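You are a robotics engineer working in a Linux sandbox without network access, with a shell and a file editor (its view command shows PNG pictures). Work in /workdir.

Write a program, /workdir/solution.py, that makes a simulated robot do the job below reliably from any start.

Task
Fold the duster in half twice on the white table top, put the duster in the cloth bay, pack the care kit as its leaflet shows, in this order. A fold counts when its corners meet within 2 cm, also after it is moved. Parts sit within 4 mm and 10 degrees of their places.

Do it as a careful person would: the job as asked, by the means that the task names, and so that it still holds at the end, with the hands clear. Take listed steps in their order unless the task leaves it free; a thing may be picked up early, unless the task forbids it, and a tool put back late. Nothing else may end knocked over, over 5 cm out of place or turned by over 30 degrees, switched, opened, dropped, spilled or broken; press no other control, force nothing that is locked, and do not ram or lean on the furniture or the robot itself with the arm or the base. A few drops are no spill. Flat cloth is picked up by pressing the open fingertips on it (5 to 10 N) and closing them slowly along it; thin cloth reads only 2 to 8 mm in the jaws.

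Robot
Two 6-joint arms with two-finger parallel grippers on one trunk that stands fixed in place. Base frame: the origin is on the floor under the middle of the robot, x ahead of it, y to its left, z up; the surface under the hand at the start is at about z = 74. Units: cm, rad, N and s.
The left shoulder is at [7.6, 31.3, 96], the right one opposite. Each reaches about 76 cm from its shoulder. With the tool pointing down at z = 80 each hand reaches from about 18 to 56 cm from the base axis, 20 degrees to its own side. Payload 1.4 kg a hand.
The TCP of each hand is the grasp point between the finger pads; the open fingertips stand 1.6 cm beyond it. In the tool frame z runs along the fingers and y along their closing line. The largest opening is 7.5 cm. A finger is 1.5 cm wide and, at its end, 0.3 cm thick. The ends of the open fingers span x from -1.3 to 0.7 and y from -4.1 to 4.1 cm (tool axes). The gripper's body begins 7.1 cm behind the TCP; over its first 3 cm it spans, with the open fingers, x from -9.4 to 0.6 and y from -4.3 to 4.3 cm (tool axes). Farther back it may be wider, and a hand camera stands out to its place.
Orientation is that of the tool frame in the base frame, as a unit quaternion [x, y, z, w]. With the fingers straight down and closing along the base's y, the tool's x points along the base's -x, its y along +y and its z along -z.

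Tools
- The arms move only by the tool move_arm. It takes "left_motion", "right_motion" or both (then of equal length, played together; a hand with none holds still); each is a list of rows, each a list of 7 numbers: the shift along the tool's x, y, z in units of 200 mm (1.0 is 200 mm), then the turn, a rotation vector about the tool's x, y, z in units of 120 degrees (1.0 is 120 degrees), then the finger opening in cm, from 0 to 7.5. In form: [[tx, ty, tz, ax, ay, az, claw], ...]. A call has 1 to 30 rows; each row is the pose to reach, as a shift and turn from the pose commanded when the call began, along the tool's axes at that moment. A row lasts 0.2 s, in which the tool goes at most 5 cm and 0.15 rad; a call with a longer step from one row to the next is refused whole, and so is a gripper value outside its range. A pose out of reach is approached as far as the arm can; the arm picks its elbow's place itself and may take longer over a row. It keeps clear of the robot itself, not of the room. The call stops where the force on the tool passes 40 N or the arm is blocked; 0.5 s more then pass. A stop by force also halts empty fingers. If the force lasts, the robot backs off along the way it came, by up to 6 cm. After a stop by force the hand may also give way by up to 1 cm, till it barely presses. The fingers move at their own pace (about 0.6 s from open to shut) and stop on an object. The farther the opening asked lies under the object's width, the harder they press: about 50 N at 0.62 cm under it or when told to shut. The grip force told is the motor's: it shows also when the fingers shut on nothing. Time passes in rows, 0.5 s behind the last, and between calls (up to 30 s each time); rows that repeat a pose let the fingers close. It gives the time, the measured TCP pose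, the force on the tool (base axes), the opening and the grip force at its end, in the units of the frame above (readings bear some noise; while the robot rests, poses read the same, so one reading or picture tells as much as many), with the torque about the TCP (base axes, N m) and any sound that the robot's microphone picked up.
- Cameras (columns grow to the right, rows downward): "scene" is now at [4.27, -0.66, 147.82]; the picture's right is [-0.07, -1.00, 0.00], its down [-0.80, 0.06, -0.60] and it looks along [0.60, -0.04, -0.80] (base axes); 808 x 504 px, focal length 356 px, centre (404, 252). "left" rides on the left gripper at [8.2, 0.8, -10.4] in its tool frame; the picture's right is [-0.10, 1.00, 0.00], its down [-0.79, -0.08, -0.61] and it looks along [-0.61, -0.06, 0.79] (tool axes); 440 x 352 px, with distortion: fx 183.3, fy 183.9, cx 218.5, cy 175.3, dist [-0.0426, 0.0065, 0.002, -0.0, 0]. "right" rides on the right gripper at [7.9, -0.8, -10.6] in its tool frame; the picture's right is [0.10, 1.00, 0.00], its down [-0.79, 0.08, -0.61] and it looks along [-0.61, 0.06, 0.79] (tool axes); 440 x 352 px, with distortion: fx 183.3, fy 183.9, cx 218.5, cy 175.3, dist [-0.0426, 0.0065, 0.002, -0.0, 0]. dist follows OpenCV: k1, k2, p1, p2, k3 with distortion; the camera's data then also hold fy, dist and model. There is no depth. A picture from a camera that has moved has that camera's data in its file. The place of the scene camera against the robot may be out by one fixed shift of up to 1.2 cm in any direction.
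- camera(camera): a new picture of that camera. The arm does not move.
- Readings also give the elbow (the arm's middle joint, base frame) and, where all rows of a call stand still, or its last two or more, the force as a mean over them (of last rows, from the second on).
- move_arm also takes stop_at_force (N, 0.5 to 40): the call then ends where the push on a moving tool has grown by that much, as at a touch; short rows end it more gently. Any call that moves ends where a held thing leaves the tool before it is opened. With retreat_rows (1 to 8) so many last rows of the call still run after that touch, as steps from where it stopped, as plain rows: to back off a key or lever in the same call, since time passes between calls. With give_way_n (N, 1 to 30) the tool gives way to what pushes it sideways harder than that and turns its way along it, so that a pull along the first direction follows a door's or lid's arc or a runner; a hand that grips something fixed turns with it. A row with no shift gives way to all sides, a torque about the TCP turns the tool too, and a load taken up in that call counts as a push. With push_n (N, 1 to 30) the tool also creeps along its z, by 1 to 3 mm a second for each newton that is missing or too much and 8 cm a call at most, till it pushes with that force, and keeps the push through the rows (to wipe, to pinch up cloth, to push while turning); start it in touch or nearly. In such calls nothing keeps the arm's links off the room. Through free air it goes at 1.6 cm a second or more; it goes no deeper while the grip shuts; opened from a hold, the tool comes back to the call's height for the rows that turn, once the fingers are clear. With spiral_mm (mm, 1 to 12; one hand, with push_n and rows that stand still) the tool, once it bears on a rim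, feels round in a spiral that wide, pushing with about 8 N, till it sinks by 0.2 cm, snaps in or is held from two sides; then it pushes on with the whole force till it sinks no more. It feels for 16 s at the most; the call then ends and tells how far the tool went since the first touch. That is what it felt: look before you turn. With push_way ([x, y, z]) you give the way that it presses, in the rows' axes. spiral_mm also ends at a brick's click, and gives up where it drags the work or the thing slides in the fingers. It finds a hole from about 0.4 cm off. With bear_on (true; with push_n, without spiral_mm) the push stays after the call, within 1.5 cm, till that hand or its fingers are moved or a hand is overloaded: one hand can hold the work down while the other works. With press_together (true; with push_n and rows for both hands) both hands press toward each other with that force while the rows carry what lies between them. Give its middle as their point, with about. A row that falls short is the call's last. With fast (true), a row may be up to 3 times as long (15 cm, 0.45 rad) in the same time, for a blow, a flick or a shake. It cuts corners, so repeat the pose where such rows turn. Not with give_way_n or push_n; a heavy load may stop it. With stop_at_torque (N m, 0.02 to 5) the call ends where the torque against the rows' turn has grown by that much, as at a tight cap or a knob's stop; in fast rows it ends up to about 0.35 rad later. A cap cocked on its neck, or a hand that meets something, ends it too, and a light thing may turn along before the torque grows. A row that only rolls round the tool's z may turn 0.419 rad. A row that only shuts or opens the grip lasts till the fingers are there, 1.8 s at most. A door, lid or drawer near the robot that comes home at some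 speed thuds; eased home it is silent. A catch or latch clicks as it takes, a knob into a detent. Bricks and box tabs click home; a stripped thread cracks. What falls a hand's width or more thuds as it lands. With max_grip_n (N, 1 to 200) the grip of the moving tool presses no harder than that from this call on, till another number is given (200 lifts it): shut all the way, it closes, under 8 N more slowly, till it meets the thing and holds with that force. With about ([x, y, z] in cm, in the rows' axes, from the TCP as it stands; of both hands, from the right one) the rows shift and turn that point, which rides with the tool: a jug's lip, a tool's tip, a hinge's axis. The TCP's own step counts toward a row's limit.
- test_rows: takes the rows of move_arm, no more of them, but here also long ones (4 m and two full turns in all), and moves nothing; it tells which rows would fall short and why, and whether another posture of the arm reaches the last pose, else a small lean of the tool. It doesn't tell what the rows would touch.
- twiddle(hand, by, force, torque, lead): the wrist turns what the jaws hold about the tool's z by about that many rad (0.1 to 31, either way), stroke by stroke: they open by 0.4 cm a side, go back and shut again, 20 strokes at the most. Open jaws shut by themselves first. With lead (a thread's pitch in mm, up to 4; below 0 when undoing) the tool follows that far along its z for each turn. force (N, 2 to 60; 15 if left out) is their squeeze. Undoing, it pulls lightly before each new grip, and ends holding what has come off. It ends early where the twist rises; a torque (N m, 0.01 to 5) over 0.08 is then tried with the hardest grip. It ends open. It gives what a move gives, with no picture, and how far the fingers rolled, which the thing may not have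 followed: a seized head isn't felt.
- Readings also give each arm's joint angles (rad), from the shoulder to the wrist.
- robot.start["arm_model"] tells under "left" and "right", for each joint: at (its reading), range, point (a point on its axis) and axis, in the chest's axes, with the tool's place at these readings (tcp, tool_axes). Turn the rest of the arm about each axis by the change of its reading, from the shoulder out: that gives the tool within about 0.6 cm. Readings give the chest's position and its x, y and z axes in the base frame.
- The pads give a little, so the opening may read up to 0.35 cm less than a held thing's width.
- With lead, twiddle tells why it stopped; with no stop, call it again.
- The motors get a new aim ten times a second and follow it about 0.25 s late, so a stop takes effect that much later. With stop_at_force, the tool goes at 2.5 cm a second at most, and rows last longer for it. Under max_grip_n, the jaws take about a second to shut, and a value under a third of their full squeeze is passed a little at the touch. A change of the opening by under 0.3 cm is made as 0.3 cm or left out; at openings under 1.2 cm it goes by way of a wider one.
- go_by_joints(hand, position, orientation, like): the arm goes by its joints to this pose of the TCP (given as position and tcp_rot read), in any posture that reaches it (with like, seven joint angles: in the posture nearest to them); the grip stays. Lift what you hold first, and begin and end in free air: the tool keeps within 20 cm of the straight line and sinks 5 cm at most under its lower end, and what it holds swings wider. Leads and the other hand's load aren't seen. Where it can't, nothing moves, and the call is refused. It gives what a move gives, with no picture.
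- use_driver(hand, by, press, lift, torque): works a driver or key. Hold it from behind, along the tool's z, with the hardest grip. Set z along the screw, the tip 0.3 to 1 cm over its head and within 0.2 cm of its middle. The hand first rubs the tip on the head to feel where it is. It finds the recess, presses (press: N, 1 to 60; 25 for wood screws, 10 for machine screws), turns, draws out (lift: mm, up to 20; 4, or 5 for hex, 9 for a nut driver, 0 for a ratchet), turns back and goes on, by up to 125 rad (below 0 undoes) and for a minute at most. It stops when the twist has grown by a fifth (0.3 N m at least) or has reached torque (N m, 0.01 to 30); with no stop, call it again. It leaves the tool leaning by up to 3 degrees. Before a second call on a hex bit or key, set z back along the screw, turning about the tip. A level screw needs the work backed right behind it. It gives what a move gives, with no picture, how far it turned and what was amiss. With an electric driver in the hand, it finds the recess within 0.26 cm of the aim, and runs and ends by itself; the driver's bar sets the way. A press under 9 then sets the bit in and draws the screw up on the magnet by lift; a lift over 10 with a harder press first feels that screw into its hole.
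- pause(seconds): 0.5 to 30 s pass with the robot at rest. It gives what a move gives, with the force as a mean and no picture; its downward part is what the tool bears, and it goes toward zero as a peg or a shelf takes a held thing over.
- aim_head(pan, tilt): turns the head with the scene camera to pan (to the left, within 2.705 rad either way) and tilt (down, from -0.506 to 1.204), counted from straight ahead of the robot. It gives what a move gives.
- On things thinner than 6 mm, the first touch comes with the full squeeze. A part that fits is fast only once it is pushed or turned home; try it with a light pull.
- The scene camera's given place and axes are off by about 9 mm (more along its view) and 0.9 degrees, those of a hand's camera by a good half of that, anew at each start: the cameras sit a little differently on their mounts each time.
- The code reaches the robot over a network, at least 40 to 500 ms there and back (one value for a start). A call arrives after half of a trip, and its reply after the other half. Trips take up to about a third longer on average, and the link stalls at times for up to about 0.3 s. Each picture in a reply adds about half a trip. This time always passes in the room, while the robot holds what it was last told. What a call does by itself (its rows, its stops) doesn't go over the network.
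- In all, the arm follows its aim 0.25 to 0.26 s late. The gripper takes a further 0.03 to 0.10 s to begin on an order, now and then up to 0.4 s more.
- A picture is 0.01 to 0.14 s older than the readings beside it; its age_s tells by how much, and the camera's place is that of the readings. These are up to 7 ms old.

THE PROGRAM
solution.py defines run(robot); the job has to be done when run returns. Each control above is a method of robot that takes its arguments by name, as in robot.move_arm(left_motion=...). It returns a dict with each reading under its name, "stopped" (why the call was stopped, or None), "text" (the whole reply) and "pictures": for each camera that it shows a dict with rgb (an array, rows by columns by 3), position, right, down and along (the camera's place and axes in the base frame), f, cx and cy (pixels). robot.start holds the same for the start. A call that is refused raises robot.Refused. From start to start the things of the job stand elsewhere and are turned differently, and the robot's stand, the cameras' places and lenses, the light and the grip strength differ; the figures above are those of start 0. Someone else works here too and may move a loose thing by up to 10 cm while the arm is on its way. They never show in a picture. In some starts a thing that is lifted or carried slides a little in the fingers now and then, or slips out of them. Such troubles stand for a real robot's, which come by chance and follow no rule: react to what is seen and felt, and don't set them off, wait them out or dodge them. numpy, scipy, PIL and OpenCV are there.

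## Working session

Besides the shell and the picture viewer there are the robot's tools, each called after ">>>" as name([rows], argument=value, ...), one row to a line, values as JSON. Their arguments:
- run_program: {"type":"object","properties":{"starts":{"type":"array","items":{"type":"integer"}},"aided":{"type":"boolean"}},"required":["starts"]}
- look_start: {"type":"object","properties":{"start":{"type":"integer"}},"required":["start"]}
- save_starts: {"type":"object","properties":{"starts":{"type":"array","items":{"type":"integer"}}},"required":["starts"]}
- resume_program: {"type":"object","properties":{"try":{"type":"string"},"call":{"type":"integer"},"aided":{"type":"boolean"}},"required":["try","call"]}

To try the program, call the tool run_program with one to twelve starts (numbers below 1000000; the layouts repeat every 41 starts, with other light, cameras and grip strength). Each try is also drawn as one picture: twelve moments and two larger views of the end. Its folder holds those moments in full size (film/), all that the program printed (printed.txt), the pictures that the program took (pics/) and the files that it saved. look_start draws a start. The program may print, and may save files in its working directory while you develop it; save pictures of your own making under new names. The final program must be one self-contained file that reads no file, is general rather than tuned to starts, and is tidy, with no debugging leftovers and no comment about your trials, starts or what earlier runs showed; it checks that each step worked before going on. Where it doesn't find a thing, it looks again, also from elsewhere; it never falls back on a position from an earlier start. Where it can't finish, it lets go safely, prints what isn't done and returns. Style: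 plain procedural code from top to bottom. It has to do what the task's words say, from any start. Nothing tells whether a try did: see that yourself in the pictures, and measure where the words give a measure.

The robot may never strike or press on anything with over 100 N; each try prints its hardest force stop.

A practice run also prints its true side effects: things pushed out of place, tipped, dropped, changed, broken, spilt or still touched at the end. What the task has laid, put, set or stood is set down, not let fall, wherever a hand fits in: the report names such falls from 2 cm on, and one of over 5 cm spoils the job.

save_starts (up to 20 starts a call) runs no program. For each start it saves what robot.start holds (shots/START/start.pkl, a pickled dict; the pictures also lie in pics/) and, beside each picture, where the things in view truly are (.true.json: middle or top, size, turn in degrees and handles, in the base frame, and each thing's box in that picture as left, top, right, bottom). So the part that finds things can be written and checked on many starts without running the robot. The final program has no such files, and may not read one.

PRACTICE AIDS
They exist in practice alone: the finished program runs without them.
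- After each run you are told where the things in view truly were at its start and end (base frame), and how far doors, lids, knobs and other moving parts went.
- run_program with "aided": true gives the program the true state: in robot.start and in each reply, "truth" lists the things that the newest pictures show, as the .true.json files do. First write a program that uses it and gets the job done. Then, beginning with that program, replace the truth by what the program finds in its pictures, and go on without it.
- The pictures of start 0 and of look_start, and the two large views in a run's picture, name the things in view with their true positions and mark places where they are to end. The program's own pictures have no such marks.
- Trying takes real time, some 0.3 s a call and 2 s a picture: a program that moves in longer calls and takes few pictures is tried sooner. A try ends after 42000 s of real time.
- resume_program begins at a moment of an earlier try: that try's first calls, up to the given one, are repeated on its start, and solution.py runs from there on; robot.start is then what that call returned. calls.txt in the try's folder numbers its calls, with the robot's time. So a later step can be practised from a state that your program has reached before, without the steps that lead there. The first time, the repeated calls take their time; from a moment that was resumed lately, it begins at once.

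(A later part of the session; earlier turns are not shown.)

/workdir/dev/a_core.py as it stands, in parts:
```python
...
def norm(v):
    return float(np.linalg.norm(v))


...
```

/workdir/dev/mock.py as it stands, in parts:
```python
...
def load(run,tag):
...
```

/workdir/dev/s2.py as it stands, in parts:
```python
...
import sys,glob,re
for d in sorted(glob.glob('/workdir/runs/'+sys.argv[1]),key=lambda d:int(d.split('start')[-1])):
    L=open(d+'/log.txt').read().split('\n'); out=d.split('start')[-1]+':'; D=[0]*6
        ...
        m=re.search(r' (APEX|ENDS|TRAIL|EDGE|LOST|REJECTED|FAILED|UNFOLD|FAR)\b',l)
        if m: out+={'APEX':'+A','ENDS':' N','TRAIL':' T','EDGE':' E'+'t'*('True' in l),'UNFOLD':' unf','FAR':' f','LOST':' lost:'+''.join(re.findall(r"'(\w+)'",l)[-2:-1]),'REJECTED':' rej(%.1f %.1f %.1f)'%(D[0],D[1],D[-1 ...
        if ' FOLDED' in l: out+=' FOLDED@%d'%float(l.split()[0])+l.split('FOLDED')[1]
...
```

View /tmp/m.png

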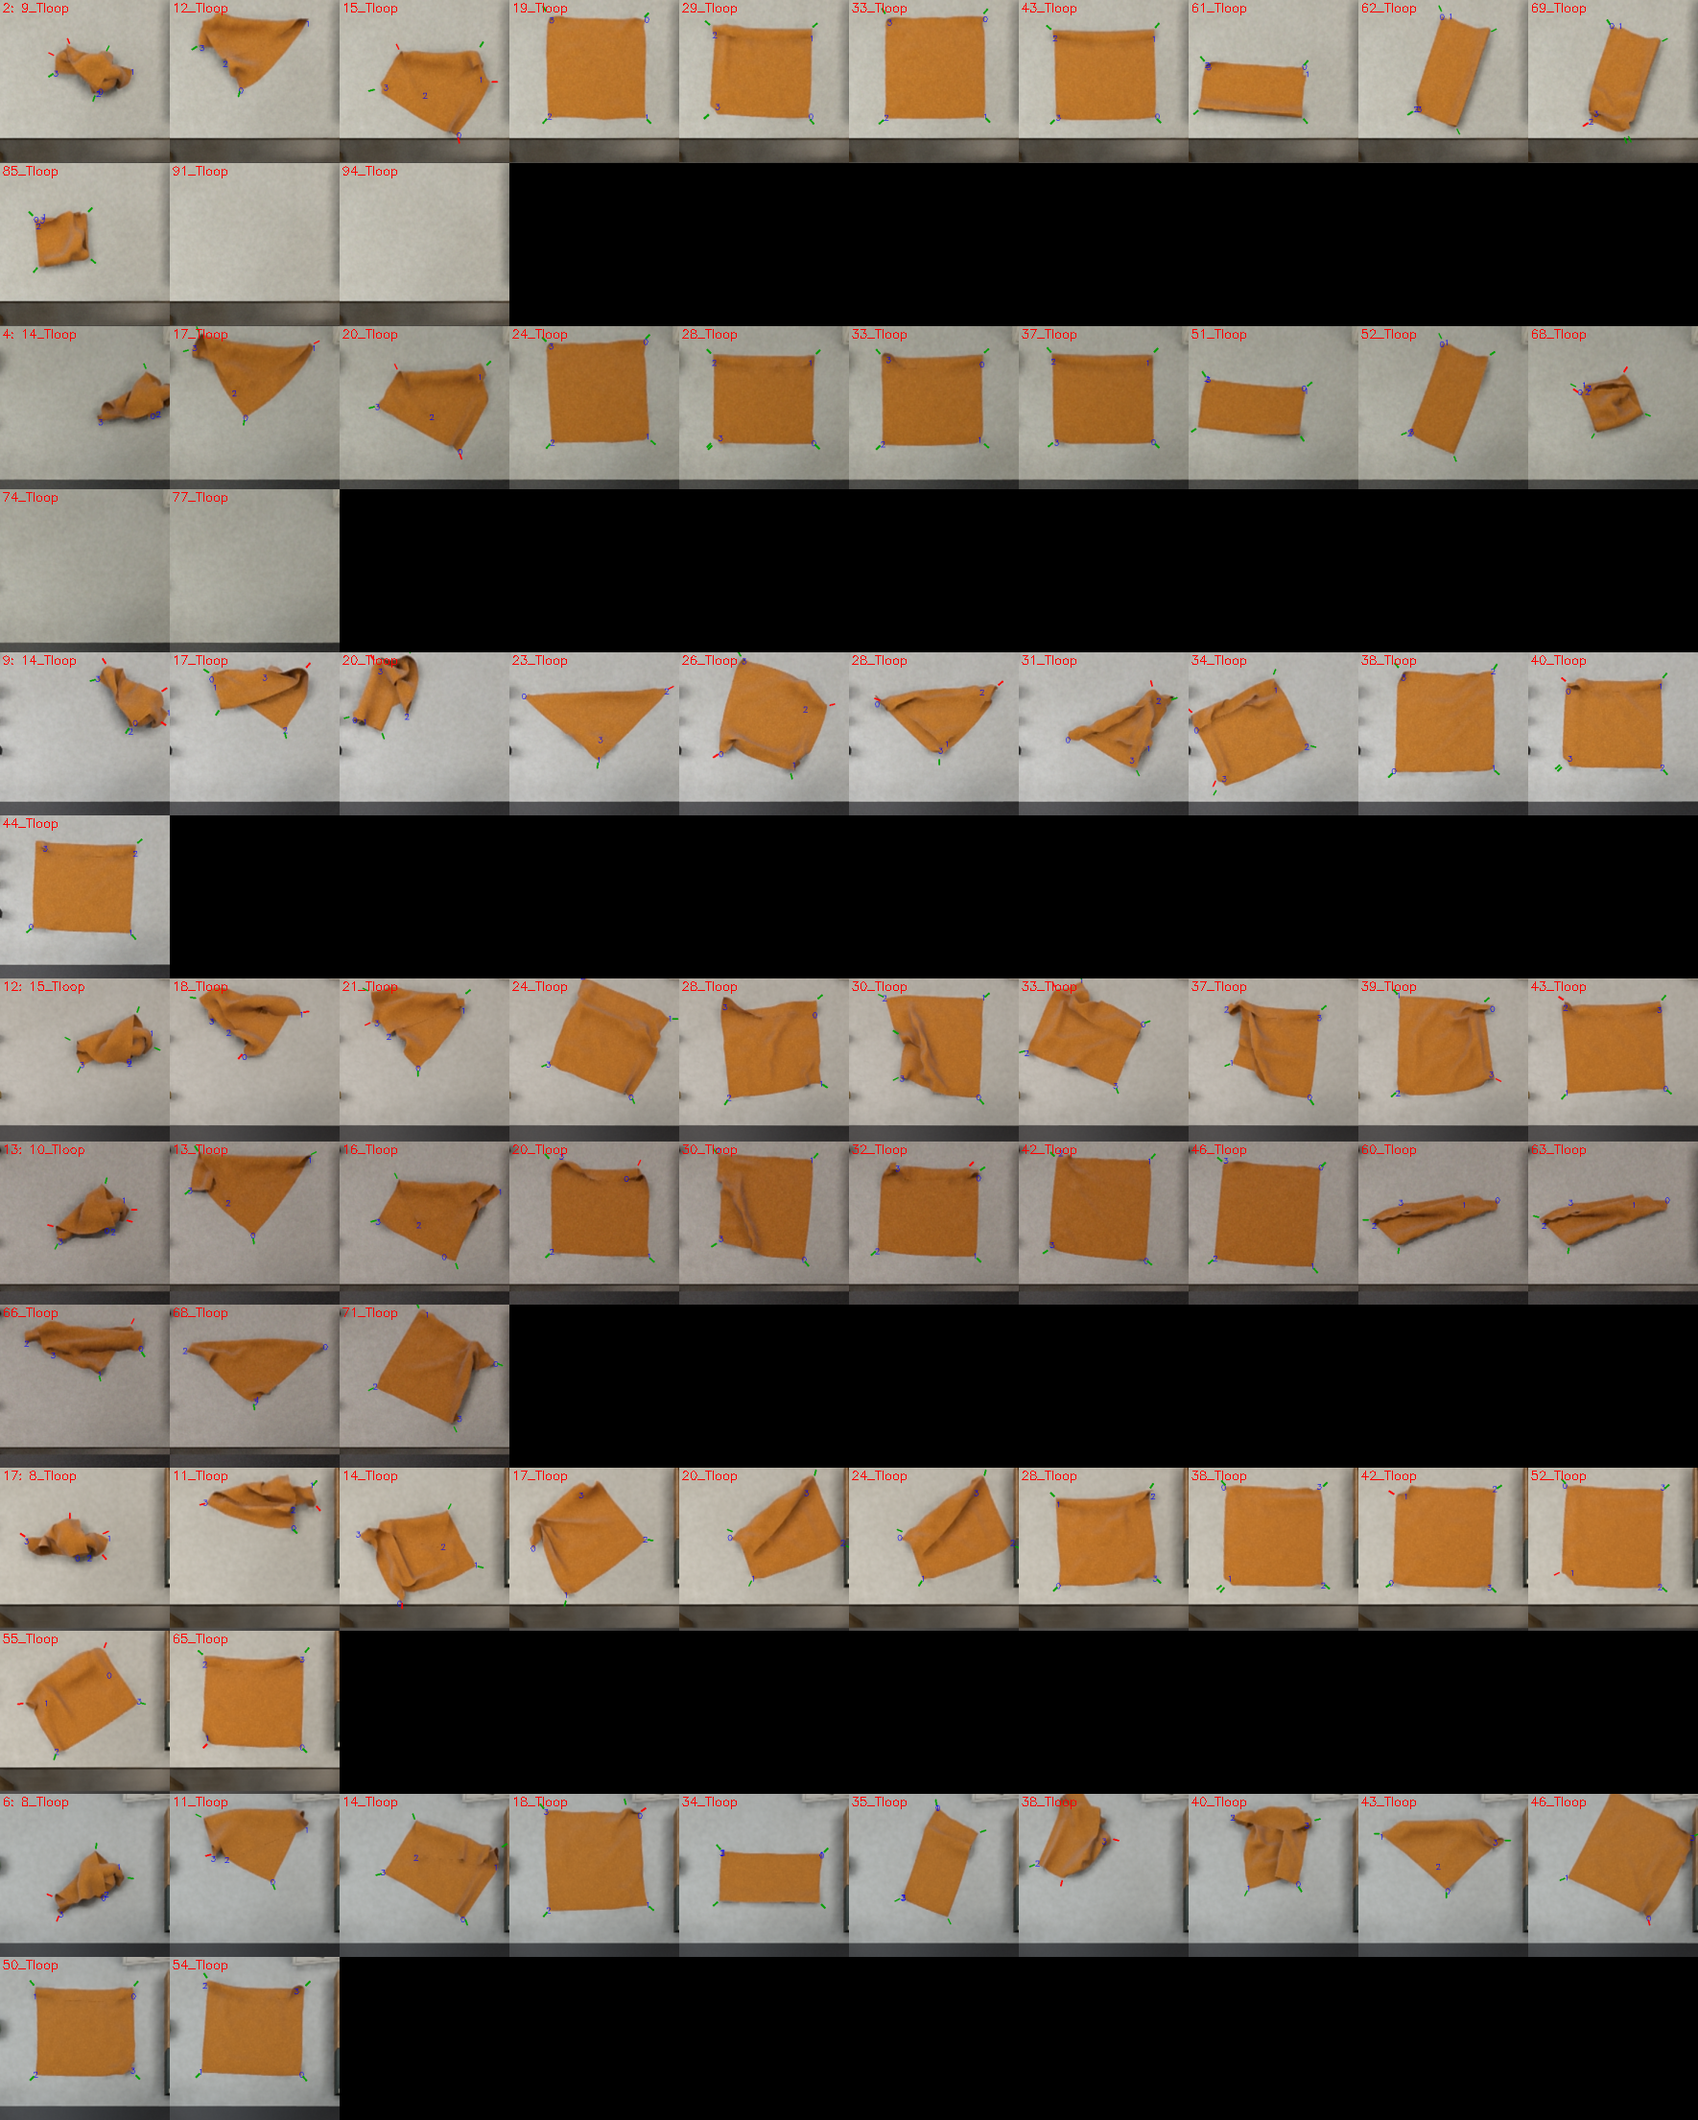

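```bash
cd /workdir/runs; ls */v*_*.pkl | sed 's/.*v[0-9]*_//' | sort | uniq -c | sort -rn | head -30; ls */v*_pk*.pkl; cat ../dev/dbg2.py | cut -c1-200
```

```text
     37 oneright.pkl
     37 oneleft.pkl
     15 packet.pkl
     14 bay.pkl
      9 gotright.pkl
      9 gotleft.pkl
      6 twoleft.pkl
      5 tworight.pkl
      4 two.pkl
      4 pktop.pkl
      4 pklow.pkl
      4 pkcorner.pkl
      1 tentraised.pkl
      1 hang2.pkl
124_start14/v042_pktop.pkl
124_start14/v044_pklow.pkl
124_start14/v046_pkcorner.pkl
124_start3/v059_pktop.pkl
124_start3/v061_pklow.pkl
124_start3/v063_pkcorner.pkl
125_start19/v064_pktop.pkl
125_start19/v066_pklow.pkl
125_start19/v068_pkcorner.pkl
163_start8/v076_pktop.pkl
163_start8/v078_pklow.pkl
163_start8/v080_pkcorner.pkl


import pickle, builtins
_LOGF=open('log.txt','w')
def print(*a):
    builtins.print('%6.1f'%S.get('last',{}).get('time',0),*a,file=_LOGF); _LOGF.flush()
np.set_printoptions(suppress=True,precision=2,linewidth=200)
d=math.radians
_N=[0]
TN={'pot':'touch up pot','tin':'green beeswax tin','bottle':'worktop oil bottle','cork':'cork block',**{c:c+' filler stick' for c in ("black", "brown", "yellow", "white")}}
def tr():
    t=S.get('truth',{}).get('duster')
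    return t and (t['own_corners'],t['lies_open'],t['top_z'])
def keep(cam,tag,pts=(),shapes=(),k=1):
    _N[0]+=1
    im=cv2.resize(cam['rgb'][:,:,::-1],None,fx=k,fy=k,interpolation=cv2.INTER_CUBIC).copy()
    for p in pts:
        u=(project(cam,p)+.5)*k-.5; cv2.drawMarker(im,(int(round(u[0])),int(round(u[1]))),(255,0,0),cv2.MARKER_CROSS,9,1)
    for sh,pose in shapes:
        _,px,_,ok=edges_seen(sh,cam,pose[0][None],pose[1])
        for u in (px[ok]+.5)*k-.5: cv2.circle(im,(int(round(u[0])),int(round(u[1]))),0,(255,255,0),-1)
    cv2.imwrite(f's{_N[0]:03d}_{tag}.png',im if cam['name']=='scene' else im[::-1,::-1])
def snap(name='scene',tag=''):
    c=picture(name); keep(c,name+tag); print('snap',_N[0],name,tag,tr()); return c
def st(h,tag=''):
    l=S['last']; print(tag,h,'p',S['pose'][h][0],'aim',S['aim'][h][0],'F',l[h+'_ft_force'],'T',l[h+'_wrist_torque'],'gap',l[h+'_finger_gap'],l[h+'_gripper_force'],l['stopped'])
def top(tag='',cam=None,pts=(),k=7,c=None):
    cam=cam or picture('scene'); _N[0]+=1
    c=c if c is not None else S['zone']['middle']
    x1,y1=c[0]+25,c[1]+25
    X,Y=np.meshgrid(x1-np.arange(50*k)/k,y1-np.arange(50*k)/k,indexing='ij')
    im=sample(cam['rgb'],project(cam,np.stack([X,Y,0*X+74.2],-1)))[:,:,::-1].copy()
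    t=S['truth'].get('duster')
    if t:
        for i,q in enumerate(t['own_corners']): cv2.putText(im,str(i),(int((y1-q[1])*k)-4,int((x1-q[0])*k)+4),0,0.5,(255,0,0),1)
    for q in pts: cv2.drawMarker(im,(int((y1-q[1])*k),int((x1-q[0])*k)),(0,160,0),cv2.MARKER_CROSS,9,1)
    cv2.imwrite(f's{_N[0]:03d}_{tag}.png',im)
    print('top',_N[0],tag,tr())
    return cam
def dist():
    if not tr(): return
    C=np.array(tr()[0]); print('   dist',[round(norm(C[i]-C[j]),1) for i,j in((0,1),(1,2),(2,3),(3,0),(0,2),(1,3))])
def dump(tag):
    pickle.dump({k:v for k,v in S.items() if k not in('robot','last')},open(f'state_{tag}.pkl','wb'))
```

```bash
cd /workdir/dev; cat a_core.py
```

```text
"""Folds the duster twice, puts it in the cloth bay and packs the care kit."""
import math
import re

import cv2
import numpy as np
from scipy.optimize import linear_sum_assignment
from scipy.spatial import cKDTree
from scipy.spatial.transform import Rotation

# Lengths are in cm and angles in rad. Poses are (position, axes) in the base frame, corrected by the calibration.
TABLE_Z = 74.0
OPEN = 7.5
UP = np.array([0.0, 0.0, 1.0])
SIDE = {"left": 1.0, "right": -1.0}
TIP = np.array([0.0, 0.0, 1.6])
FINGERS_DOWN = np.diag([-1.0, 1.0, -1.0])

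# The arms' build: a yaw joint on a column, three pitch joints, a side joint and a roll joint.
# The columns stand on a plate, given by its front left top corner.
BASE = {"left": np.array([6.0, 30.0, 96.0]), "right": np.array([6.0, -30.0, 96.0])}
PLATE = np.array([16.3, 46.0, 86.0])
WRIST_IN_TOOL = np.array([-4.4, 0.0, -16.64])
UPPER, FORE, WRIST_LINK, SHOULDER_OUT, FORE_BEND = 26.4, 25.22, 7.39, 2.0, 0.2404
LOW = np.array([-2.58, -1.53, 0.55, -1.535, -1.535, -2.059])
HIGH = np.array([2.58, 2.05, 3.054, 1.535, 1.535, 2.059])

S = {}


class Failed(Exception):
    """A step could not be done."""


# ---------------------------------------------------------------- geometry

def rot(v):
    return cv2.Rodrigues(np.array(v, float))[0]


def rotvec(m):
    return Rotation.from_matrix(m).as_rotvec()


def norm(v):
    return float(np.linalg.norm(v))


def unit(v):
    v = np.asarray(v, float)
    return v / (np.linalg.norm(v, axis=-1, keepdims=True) + 1e-12)


def wrap(angle, period=2 * math.pi):
    return (angle + period / 2) % period - period / 2


def at(xy, z):
    return np.array([xy[0], xy[1], z], float)


def heading(angle):
    return np.array([math.cos(angle), math.sin(angle)])


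def angle_of(v):
    return math.atan2(v[1], v[0])


def left_of(v):
    return np.array([-v[1], v[0]])


def chain(a, b):
    return a[0] + a[1] @ b[0], a[1] @ b[1]


def inverse(a):
    return -a[1].T @ a[0], a[1].T


def raised(pose, height):
    return pose[0] + UP * height, pose[1]


def turned(pose, angle):
    return pose[0], pose[1] @ rot([0, 0, angle])


def nudged(pose, change):
    return pose[0] + change[:3], rot(change[3:6]) @ pose[1]


def robust_fit(errors, x, spread, scales):
    """Finds the x near zero (within about spread) that makes most of the errors small; scales narrow down."""
    x, spread = np.array(x, float), np.asarray(spread, float)
    for scale in scales:
        error = errors(x)
        slope = np.stack([(errors(x + 1e-5 * step) - error) / 1e-5 for step in np.eye(len(x))], 1)
        change = np.zeros(len(x))
        for _ in range(6):
            weighted = slope.T / (scale ** 2 + (error + slope @ change) ** 2)
            change = -np.linalg.solve(weighted @ slope + np.diag(spread ** -2), weighted @ error + x / spread ** 2)
        x += change
    return x


# ---------------------------------------------------------------- the arms' kinematics

def tool(yaw=0.0, pitch=0.0, roll=0.0):
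    """Fingers down, then leaning towards the heading yaw by pitch; they close across that heading."""
    return rot([0, 0, yaw]) @ rot([0, -pitch, 0]) @ rot([roll, 0, 0]) @ FINGERS_DOWN


def bearing(hand, p):
    return angle_of(np.asarray(p, float)[:2] - BASE[hand][:2])


def wrist_axes(angles):
    return rot([0, angles[0] - math.pi, 0]) @ rot([angles[1], 0, 0]) @ FINGERS_DOWN @ rot([0, 0, angles[2]])


def wrist_angles(hand, p, R):
    local = rot([0, 0, -bearing(hand, p + R @ WRIST_IN_TOOL)]) @ R
    z = local[:, 2]
    link = unit([z[0], 0, z[2]])
    x = np.array([link[2], 0, -link[0]])
    return np.array([math.atan2(link[0], link[2]) % (2 * math.pi), math.asin(np.clip(z[1], -1, 1)),
                     math.atan2(np.cross(x, local[:, 0]) @ z, x @ local[:, 0])])


def wrist_pose(hand, p, angles):
    local = wrist_axes(angles)
    across = -(local @ WRIST_IN_TOOL)[1] / max(norm((p - BASE[hand])[:2]), 1e-6)
    return rot([0, 0, bearing(hand, p) - math.asin(np.clip(across, -1, 1))]) @ local


def joints_for(hand, p, R):
    w = p + R @ WRIST_IN_TOOL - BASE[hand]
    aim, side, roll = wrist_angles(hand, p, R)
    out = norm(w[:2]) - WRIST_LINK * math.sin(aim) - SHOULDER_OUT
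    high = w[2] - WRIST_LINK * math.cos(aim)
    bend = math.acos(np.clip((out ** 2 + high ** 2 - UPPER ** 2 - FORE ** 2) / (2 * UPPER * FORE), -1, 1))
    shoulder = math.atan2(out, high) - math.atan2(FORE * math.sin(bend), UPPER + FORE * math.cos(bend))
    elbow = bend + FORE_BEND
    return np.array([angle_of(w), shoulder, elbow, wrap(aim - shoulder - elbow), side, roll])


def pose_for(hand, q):
    links = ((UPPER, q[1]), (FORE, q[1] + q[2] - FORE_BEND), (WRIST_LINK, q[1] + q[2] + q[3]))
    wrist = [SHOULDER_OUT + sum(size * math.sin(a) for size, a in links), 0,
             sum(size * math.cos(a) for size, a in links)]
    turn = rot([0, 0, q[0]])
    R = turn @ wrist_axes([q[1] + q[2] + q[3], q[4], q[5]])
    return BASE[hand] + turn @ wrist - R @ WRIST_IN_TOOL, R


def true_pose(hand, read):
    """Where the tool really is when the motors read this pose."""
    fix = S["fix"][hand]
    return chain(chain(fix["base"], pose_for(hand, joints_for(hand, *read) + fix["joints"])), fix["tool"])


def motor_joints(hand, p, R):
    fix = S["fix"][hand]
    return joints_for(hand, *chain(chain(inverse(fix["base"]), (p, R)), inverse(fix["tool"]))) - fix["joints"]


def margin(hand, p, R, joints=slice(6)):
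    """How far the nearest joint is from its limit at this pose; below zero it is out of reach."""
    q = motor_joints(hand, p, R)
    return float(np.minimum(q - LOW, HIGH - q)[joints].min())


# ---------------------------------------------------------------- moving

def note(reply):
    S["last"] = reply
    for hand in SIDE:
        S["read"][hand] = (np.array(reply[hand + "_position"], float),
                           Rotation.from_quat(reply[hand + "_tcp_rot"]).as_matrix())
        S["pose"][hand] = true_pose(hand, S["read"][hand])
    return reply


def resync(*hands):
    """Takes the pose that a hand has reached as the one commanded."""
    for hand in hands:
        S["sent"][hand], S["aim"][hand] = S["read"][hand], S["pose"][hand]


def other_hand(hand):
    return "left" if hand == "right" else "right"


def gap(hand):
    return S["last"][hand + "_finger_gap"]


def row_of(step, opening):
    return [float(v) for v in (*step[0] / 20, *rotvec(step[1]) / math.radians(120), opening)]


def play(frames, **options):
    """Runs rows given as {hand: (position, axes, opening)}; tells whether all of them ran in full."""
    frames = rows_through(frames, 14.0 if options.get("fast") else 4.6)
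    for first in range(0, len(frames), 30):
        chunk = frames[first:first + 30]
        motions, sent = {}, {}
        for hand in chunk[0]:
            motions[hand + "_motion"] = []
            for p, R, opening in (frame[hand] for frame in chunk):
                sent[hand] = pose_for(hand, motor_joints(hand, p, R))
                motions[hand + "_motion"].append(row_of(chain(inverse(S["sent"][hand]), sent[hand]), opening))
        reply = note(S["robot"].move_arm(**motions, **options))
        whole = not reply["stopped"] and "hand out of reach" not in reply["text"]
        for hand, (p, R, opening) in chunk[-1].items():
            S["grip"][hand], S["sent"][hand], S["aim"][hand] = opening, sent[hand], (p, R)
            if not whole or "push_n" in options or norm(p - S["pose"][hand][0]) > 6:
                resync(hand)
        if not whole:
            print("   PLAY", reply["stopped"], [l for l in reply["text"].split("\n") if "out of reach" in l])  # DEV
            return False
    return True


def rows_through(frames, step=4.6):
    """Fills in rows between frames so that no hand passes the limits of a row."""
    last = {hand: S["aim"][hand] for hand in frames[0]}
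    rows = []
    for frame in frames:
        turns = {hand: rotvec(last[hand][1].T @ frame[hand][1]) for hand in frame}
        count = max(1, *(math.ceil(max(norm(frame[hand][0] - last[hand][0]) / step, norm(turns[hand]) / 0.135))
                         for hand in frame))
        for share in np.arange(1, count + 1) / count:
            rows.append({hand: (last[hand][0] + (p - last[hand][0]) * share,
                                last[hand][1] @ rot(turns[hand] * share), opening)
                         for hand, (p, _, opening) in frame.items()})
        last = {hand: frame[hand][:2] for hand in frame}
    return rows


def reachable_pose(hand, p, angles):
    """The pose with these wrist angles, the fingers leaning outwards as much as the reach needs."""
    for lean in np.arange(0, 1.5, 0.015):
        R = wrist_pose(hand, p, angles - [lean, 0, 0])
        if margin(hand, p, R, slice(1, 4)) > 0.04:
            return R
    return wrist_pose(hand, p, angles)


def frames_along(ways, step=4.0):
    """Frames that take each hand through its list of (position, axes); the hands pass their way points together."""
    last = {hand: (S["aim"][hand][0], wrist_angles(hand, *S["aim"][hand])) for hand in ways}
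    frames = []
    for goals in zip(*ways.values()):
        goals = {hand: (p, wrist_angles(hand, p, R)) for hand, (p, R) in zip(ways, goals)}
        count = max(1, *(math.ceil(max(norm(p - last[hand][0]) / step, np.abs(a - last[hand][1]).max() / 0.115))
                         for hand, (p, a) in goals.items()))
        for share in np.arange(1, count + 1) / count:
            frame = {}
            for hand, (p, angles) in goals.items():
                p0, angles0 = last[hand]
                between = p0 + (p - p0) * share
                frame[hand] = (between, reachable_pose(hand, between, angles0 + (angles - angles0) * share),
                               S["grip"][hand])
            frames.append(frame)
        last = goals
    return frames


def travel(ways, step=4.0, **options):
    return play(frames_along(ways, step), **options)


def accepted(ways):
    """Asks the robot whether the hands could take their ways, from the second pose on, without meeting the robot itself."""
    motions = {hand + "_motion": [row_of(chain(inverse(S["sent"][hand]), pose_for(hand, motor_joints(hand, *pose))),
                                         S["grip"][hand]) for pose in way] for hand, way in ways.items()}
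    for rows in motions.values():
        for before, row in zip(rows, rows[1:]):
            if math.dist(before[3:6], row[3:6]) > 1.5:
                row[3:6] = (row[3:6] - 3 * unit(row[3:6])).tolist()
    short = " ".join(re.findall(r"fall short: row ([\d, ]+)", S["robot"].test_rows(**motions)["text"]))
    return all(row == "1" for row in re.findall(r"\d+", short))


def has_room(hand, pose, spare=0.7):
    """Whether the hand keeps clear of the robot's own body at this pose, with some room to spare."""
    p, R = pose
    if p[0] > 33 or p[2] > 98 and abs(p[1]) > 50:
        return True
    half_rolled = turned((p + [10, 0, 8], R), -0.6 * wrist_angles(hand, p, R)[2])
    return accepted({hand: [half_rolled, (p + [6, 0, 6], R), (p + [0, 0, 3], R), (p - [spare, 0, 0], R)]})


def with_room(hand, pose):
    """The same pose, moved as far ahead as it takes to clear the robot's own body."""
    return next(moved for moved in ((pose[0] + [ahead, 0, 0], pose[1]) for ahead in range(0, 32, 2))
                if has_room(hand, moved))


def straight(hand, p, R=None, step=3.0, rest=0, **options):
    """Moves in a straight line without changing the lean for the sake of reach."""
    frame = {hand: (np.asarray(p, float), S["aim"][hand][1] if R is None else R, S["grip"][hand])}
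    return play(rows_through([frame], step) + [frame] * rest, **options)


def set_grip(hands, openings, **options):
    return play([{hand: (*S["aim"][hand], opening) for hand in hands} for opening in openings], **options)


def park(*hands):
    """Lifts the hands and takes them to the sides, out of the scene camera's way."""
    ways = {}
    for hand in hands:
        p, R = S["aim"][hand]
        rest = (np.array([22.0, 52.0 * SIDE[hand], 100.0]), tool(0.9 * SIDE[hand], 0.1))
        if norm(p - rest[0]) > 3:
            up = with_room(hand, (at(p, max(p[2], 94.0)), R))
            ways[hand] = [up, (np.array([max(up[0][0], 30.0), up[0][1], up[0][2]]), R) if abs(p[1]) < 44 else up, rest]
    if ways and not travel(ways):
        for hand, way in ways.items():
            if not travel({hand: [(S["aim"][hand][0] + [6, 0, 3], S["aim"][hand][1]), way[-1]]}):
                regain_posture(hand, way[-1])


def regain_posture(hand, pose):
    """Takes an arm that is stuck, as with its elbow bent the wrong way, to this pose by its joints."""
    q = motor_joints(hand, *pose)
    p, R = pose_for(hand, q)
    try:
        note(S["robot"].go_by_joints(hand=hand, position=p.tolist(), like=np.insert(q, 2, 0.0).tolist(),
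                                     orientation=Rotation.from_matrix(R).as_quat().tolist()))
    except S["robot"].Refused as refusal:
        print("The arm cannot be moved by its joints:", refusal)
    resync(hand)


# ---------------------------------------------------------------- cameras

def camera_of(shot):
    axes = np.array([shot["right"], shot["down"], shot["along"]], float).T
    return {"pose": (np.array(shot["position"], float), Rotation.from_matrix(axes).as_matrix()),
            "f": np.array([shot["f"], shot.get("fy", shot["f"])], float),
            "c": np.array([shot["cx"], shot["cy"]], float),
            "dist": np.array(shot.get("dist", np.zeros(5)), float), "rgb": np.asarray(shot["rgb"], np.uint8)}


def raw_picture(name):
    reply = S["robot"].camera(camera=name)
    S["truth"] = {t["name"]: t for t in reply.get("truth", [])}  # DEV
    return dict(camera_of(reply["pictures"][name]), name=name, gap=gap(name) if name in SIDE else None)


def calibrated(cam):
    """The same picture with the camera's true pose; of a hand's camera also with the tool's pose at that moment."""
    fix = S["fix"][cam["name"]]
    if cam["name"] == "scene":
        return dict(cam, pose=nudged(cam["pose"], fix))
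    held_at = true_pose(cam["name"], chain(cam["pose"], inverse(fix["told mount"])))
    return dict(cam, pose=chain(held_at, fix["mount"]), tool=held_at)


def picture(name):
    return calibrated(raw_picture(name))


def distort(xy, k):
    x, y = xy[..., 0], xy[..., 1]
    r2 = np.minimum(x * x + y * y, 3.5)
    radial = 1 + r2 * (k[0] + r2 * (k[1] + r2 * k[4]))
    return np.stack([x * radial + 2 * k[2] * x * y + k[3] * (r2 + 2 * x * x),
                     y * radial + k[2] * (r2 + 2 * y * y) + 2 * k[3] * x * y], -1)


def project(cam, points):
    q = (np.asarray(points, float) - cam["pose"][0]) @ cam["pose"][1]
    return distort(q[..., :2] / np.maximum(q[..., 2:], 0.01), cam["dist"]) * cam["f"] + cam["c"]


def sights(cam, pixels):
    """The unit rays through these pixels in the camera's own axes."""
    seen = (np.asarray(pixels, float) - cam["c"]) / cam["f"]
    xy = seen.copy()
    for _ in range(8):
        xy += seen - distort(xy, cam["dist"])
    return unit(np.concatenate([xy, np.ones_like(xy[..., :1])], -1))


def on_plane(cam, pixels, z):
    p, R = cam["pose"]
    rays = sights(cam, pixels) @ R.T
    return p + rays * ((z - p[2]) / np.minimum(rays[..., 2], -1e-3))[..., None]


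def sample(image, pixels, outside=None):
    """The image's values at these pixels; beyond its border outside, or else the border's."""
    pixels = np.clip(pixels, -1e4, 1e4).astype(np.float32)
    flat = pixels.reshape(-1, 2)
    padded = np.zeros((-(-len(flat) // 256) * 256, 2), np.float32)
    padded[:len(flat)] = flat
    border = cv2.BORDER_REPLICATE if outside is None else cv2.BORDER_CONSTANT
    values = cv2.remap(image, padded.reshape(-1, 256, 2), None, cv2.INTER_LINEAR, borderMode=border,
                       borderValue=[outside or 0] * 4)
    return values.reshape(-1, *image.shape[2:])[:len(flat)].reshape(pixels.shape[:-1] + image.shape[2:])
```

```bash
cd /workdir/dev; cat > vv.py <<'E'
"""vv.py glob k: enhanced crops of view pickles"""
import sys,glob,pickle,cv2,numpy as np
fs=sorted(sum((glob.glob('/workdir/runs/'+g) for g in sys.argv[3:]),[])); k=float(sys.argv[1]); n=int(sys.argv[2]); ims=[]
for f in fs:
    d=pickle.load(open(f,'rb')); im=d['view']['rgb'][::-1,::-1,::-1][60:320,70:370]
    im=cv2.resize(im,None,fx=k,fy=k,interpolation=cv2.INTER_CUBIC).copy()
    t=''
    if d['truth']:
        C=np.array(d['truth'][0]); D=np.sort(np.linalg.norm(C[:,None]-C,axis=2).ravel()); t='%.1f %.1f'%(D[7],D[-1])
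    cv2.putText(im,f.split('runs/')[1][:-4].replace('start','')+' '+t,(2,14),0,0.5,(255,0,0),1); ims.append(im)
while len(ims)%n: ims.append(ims[0]*0)
cv2.imwrite('/tmp/m.png',np.vstack([np.hstack(ims[i:i+n]) for i in range(0,len(ims),n)]))
E
python3 vv.py 1.5 4 '*/v*_pk*.pkl' '082*/v*_twoleft.pkl'
```

```text
(no output)
```

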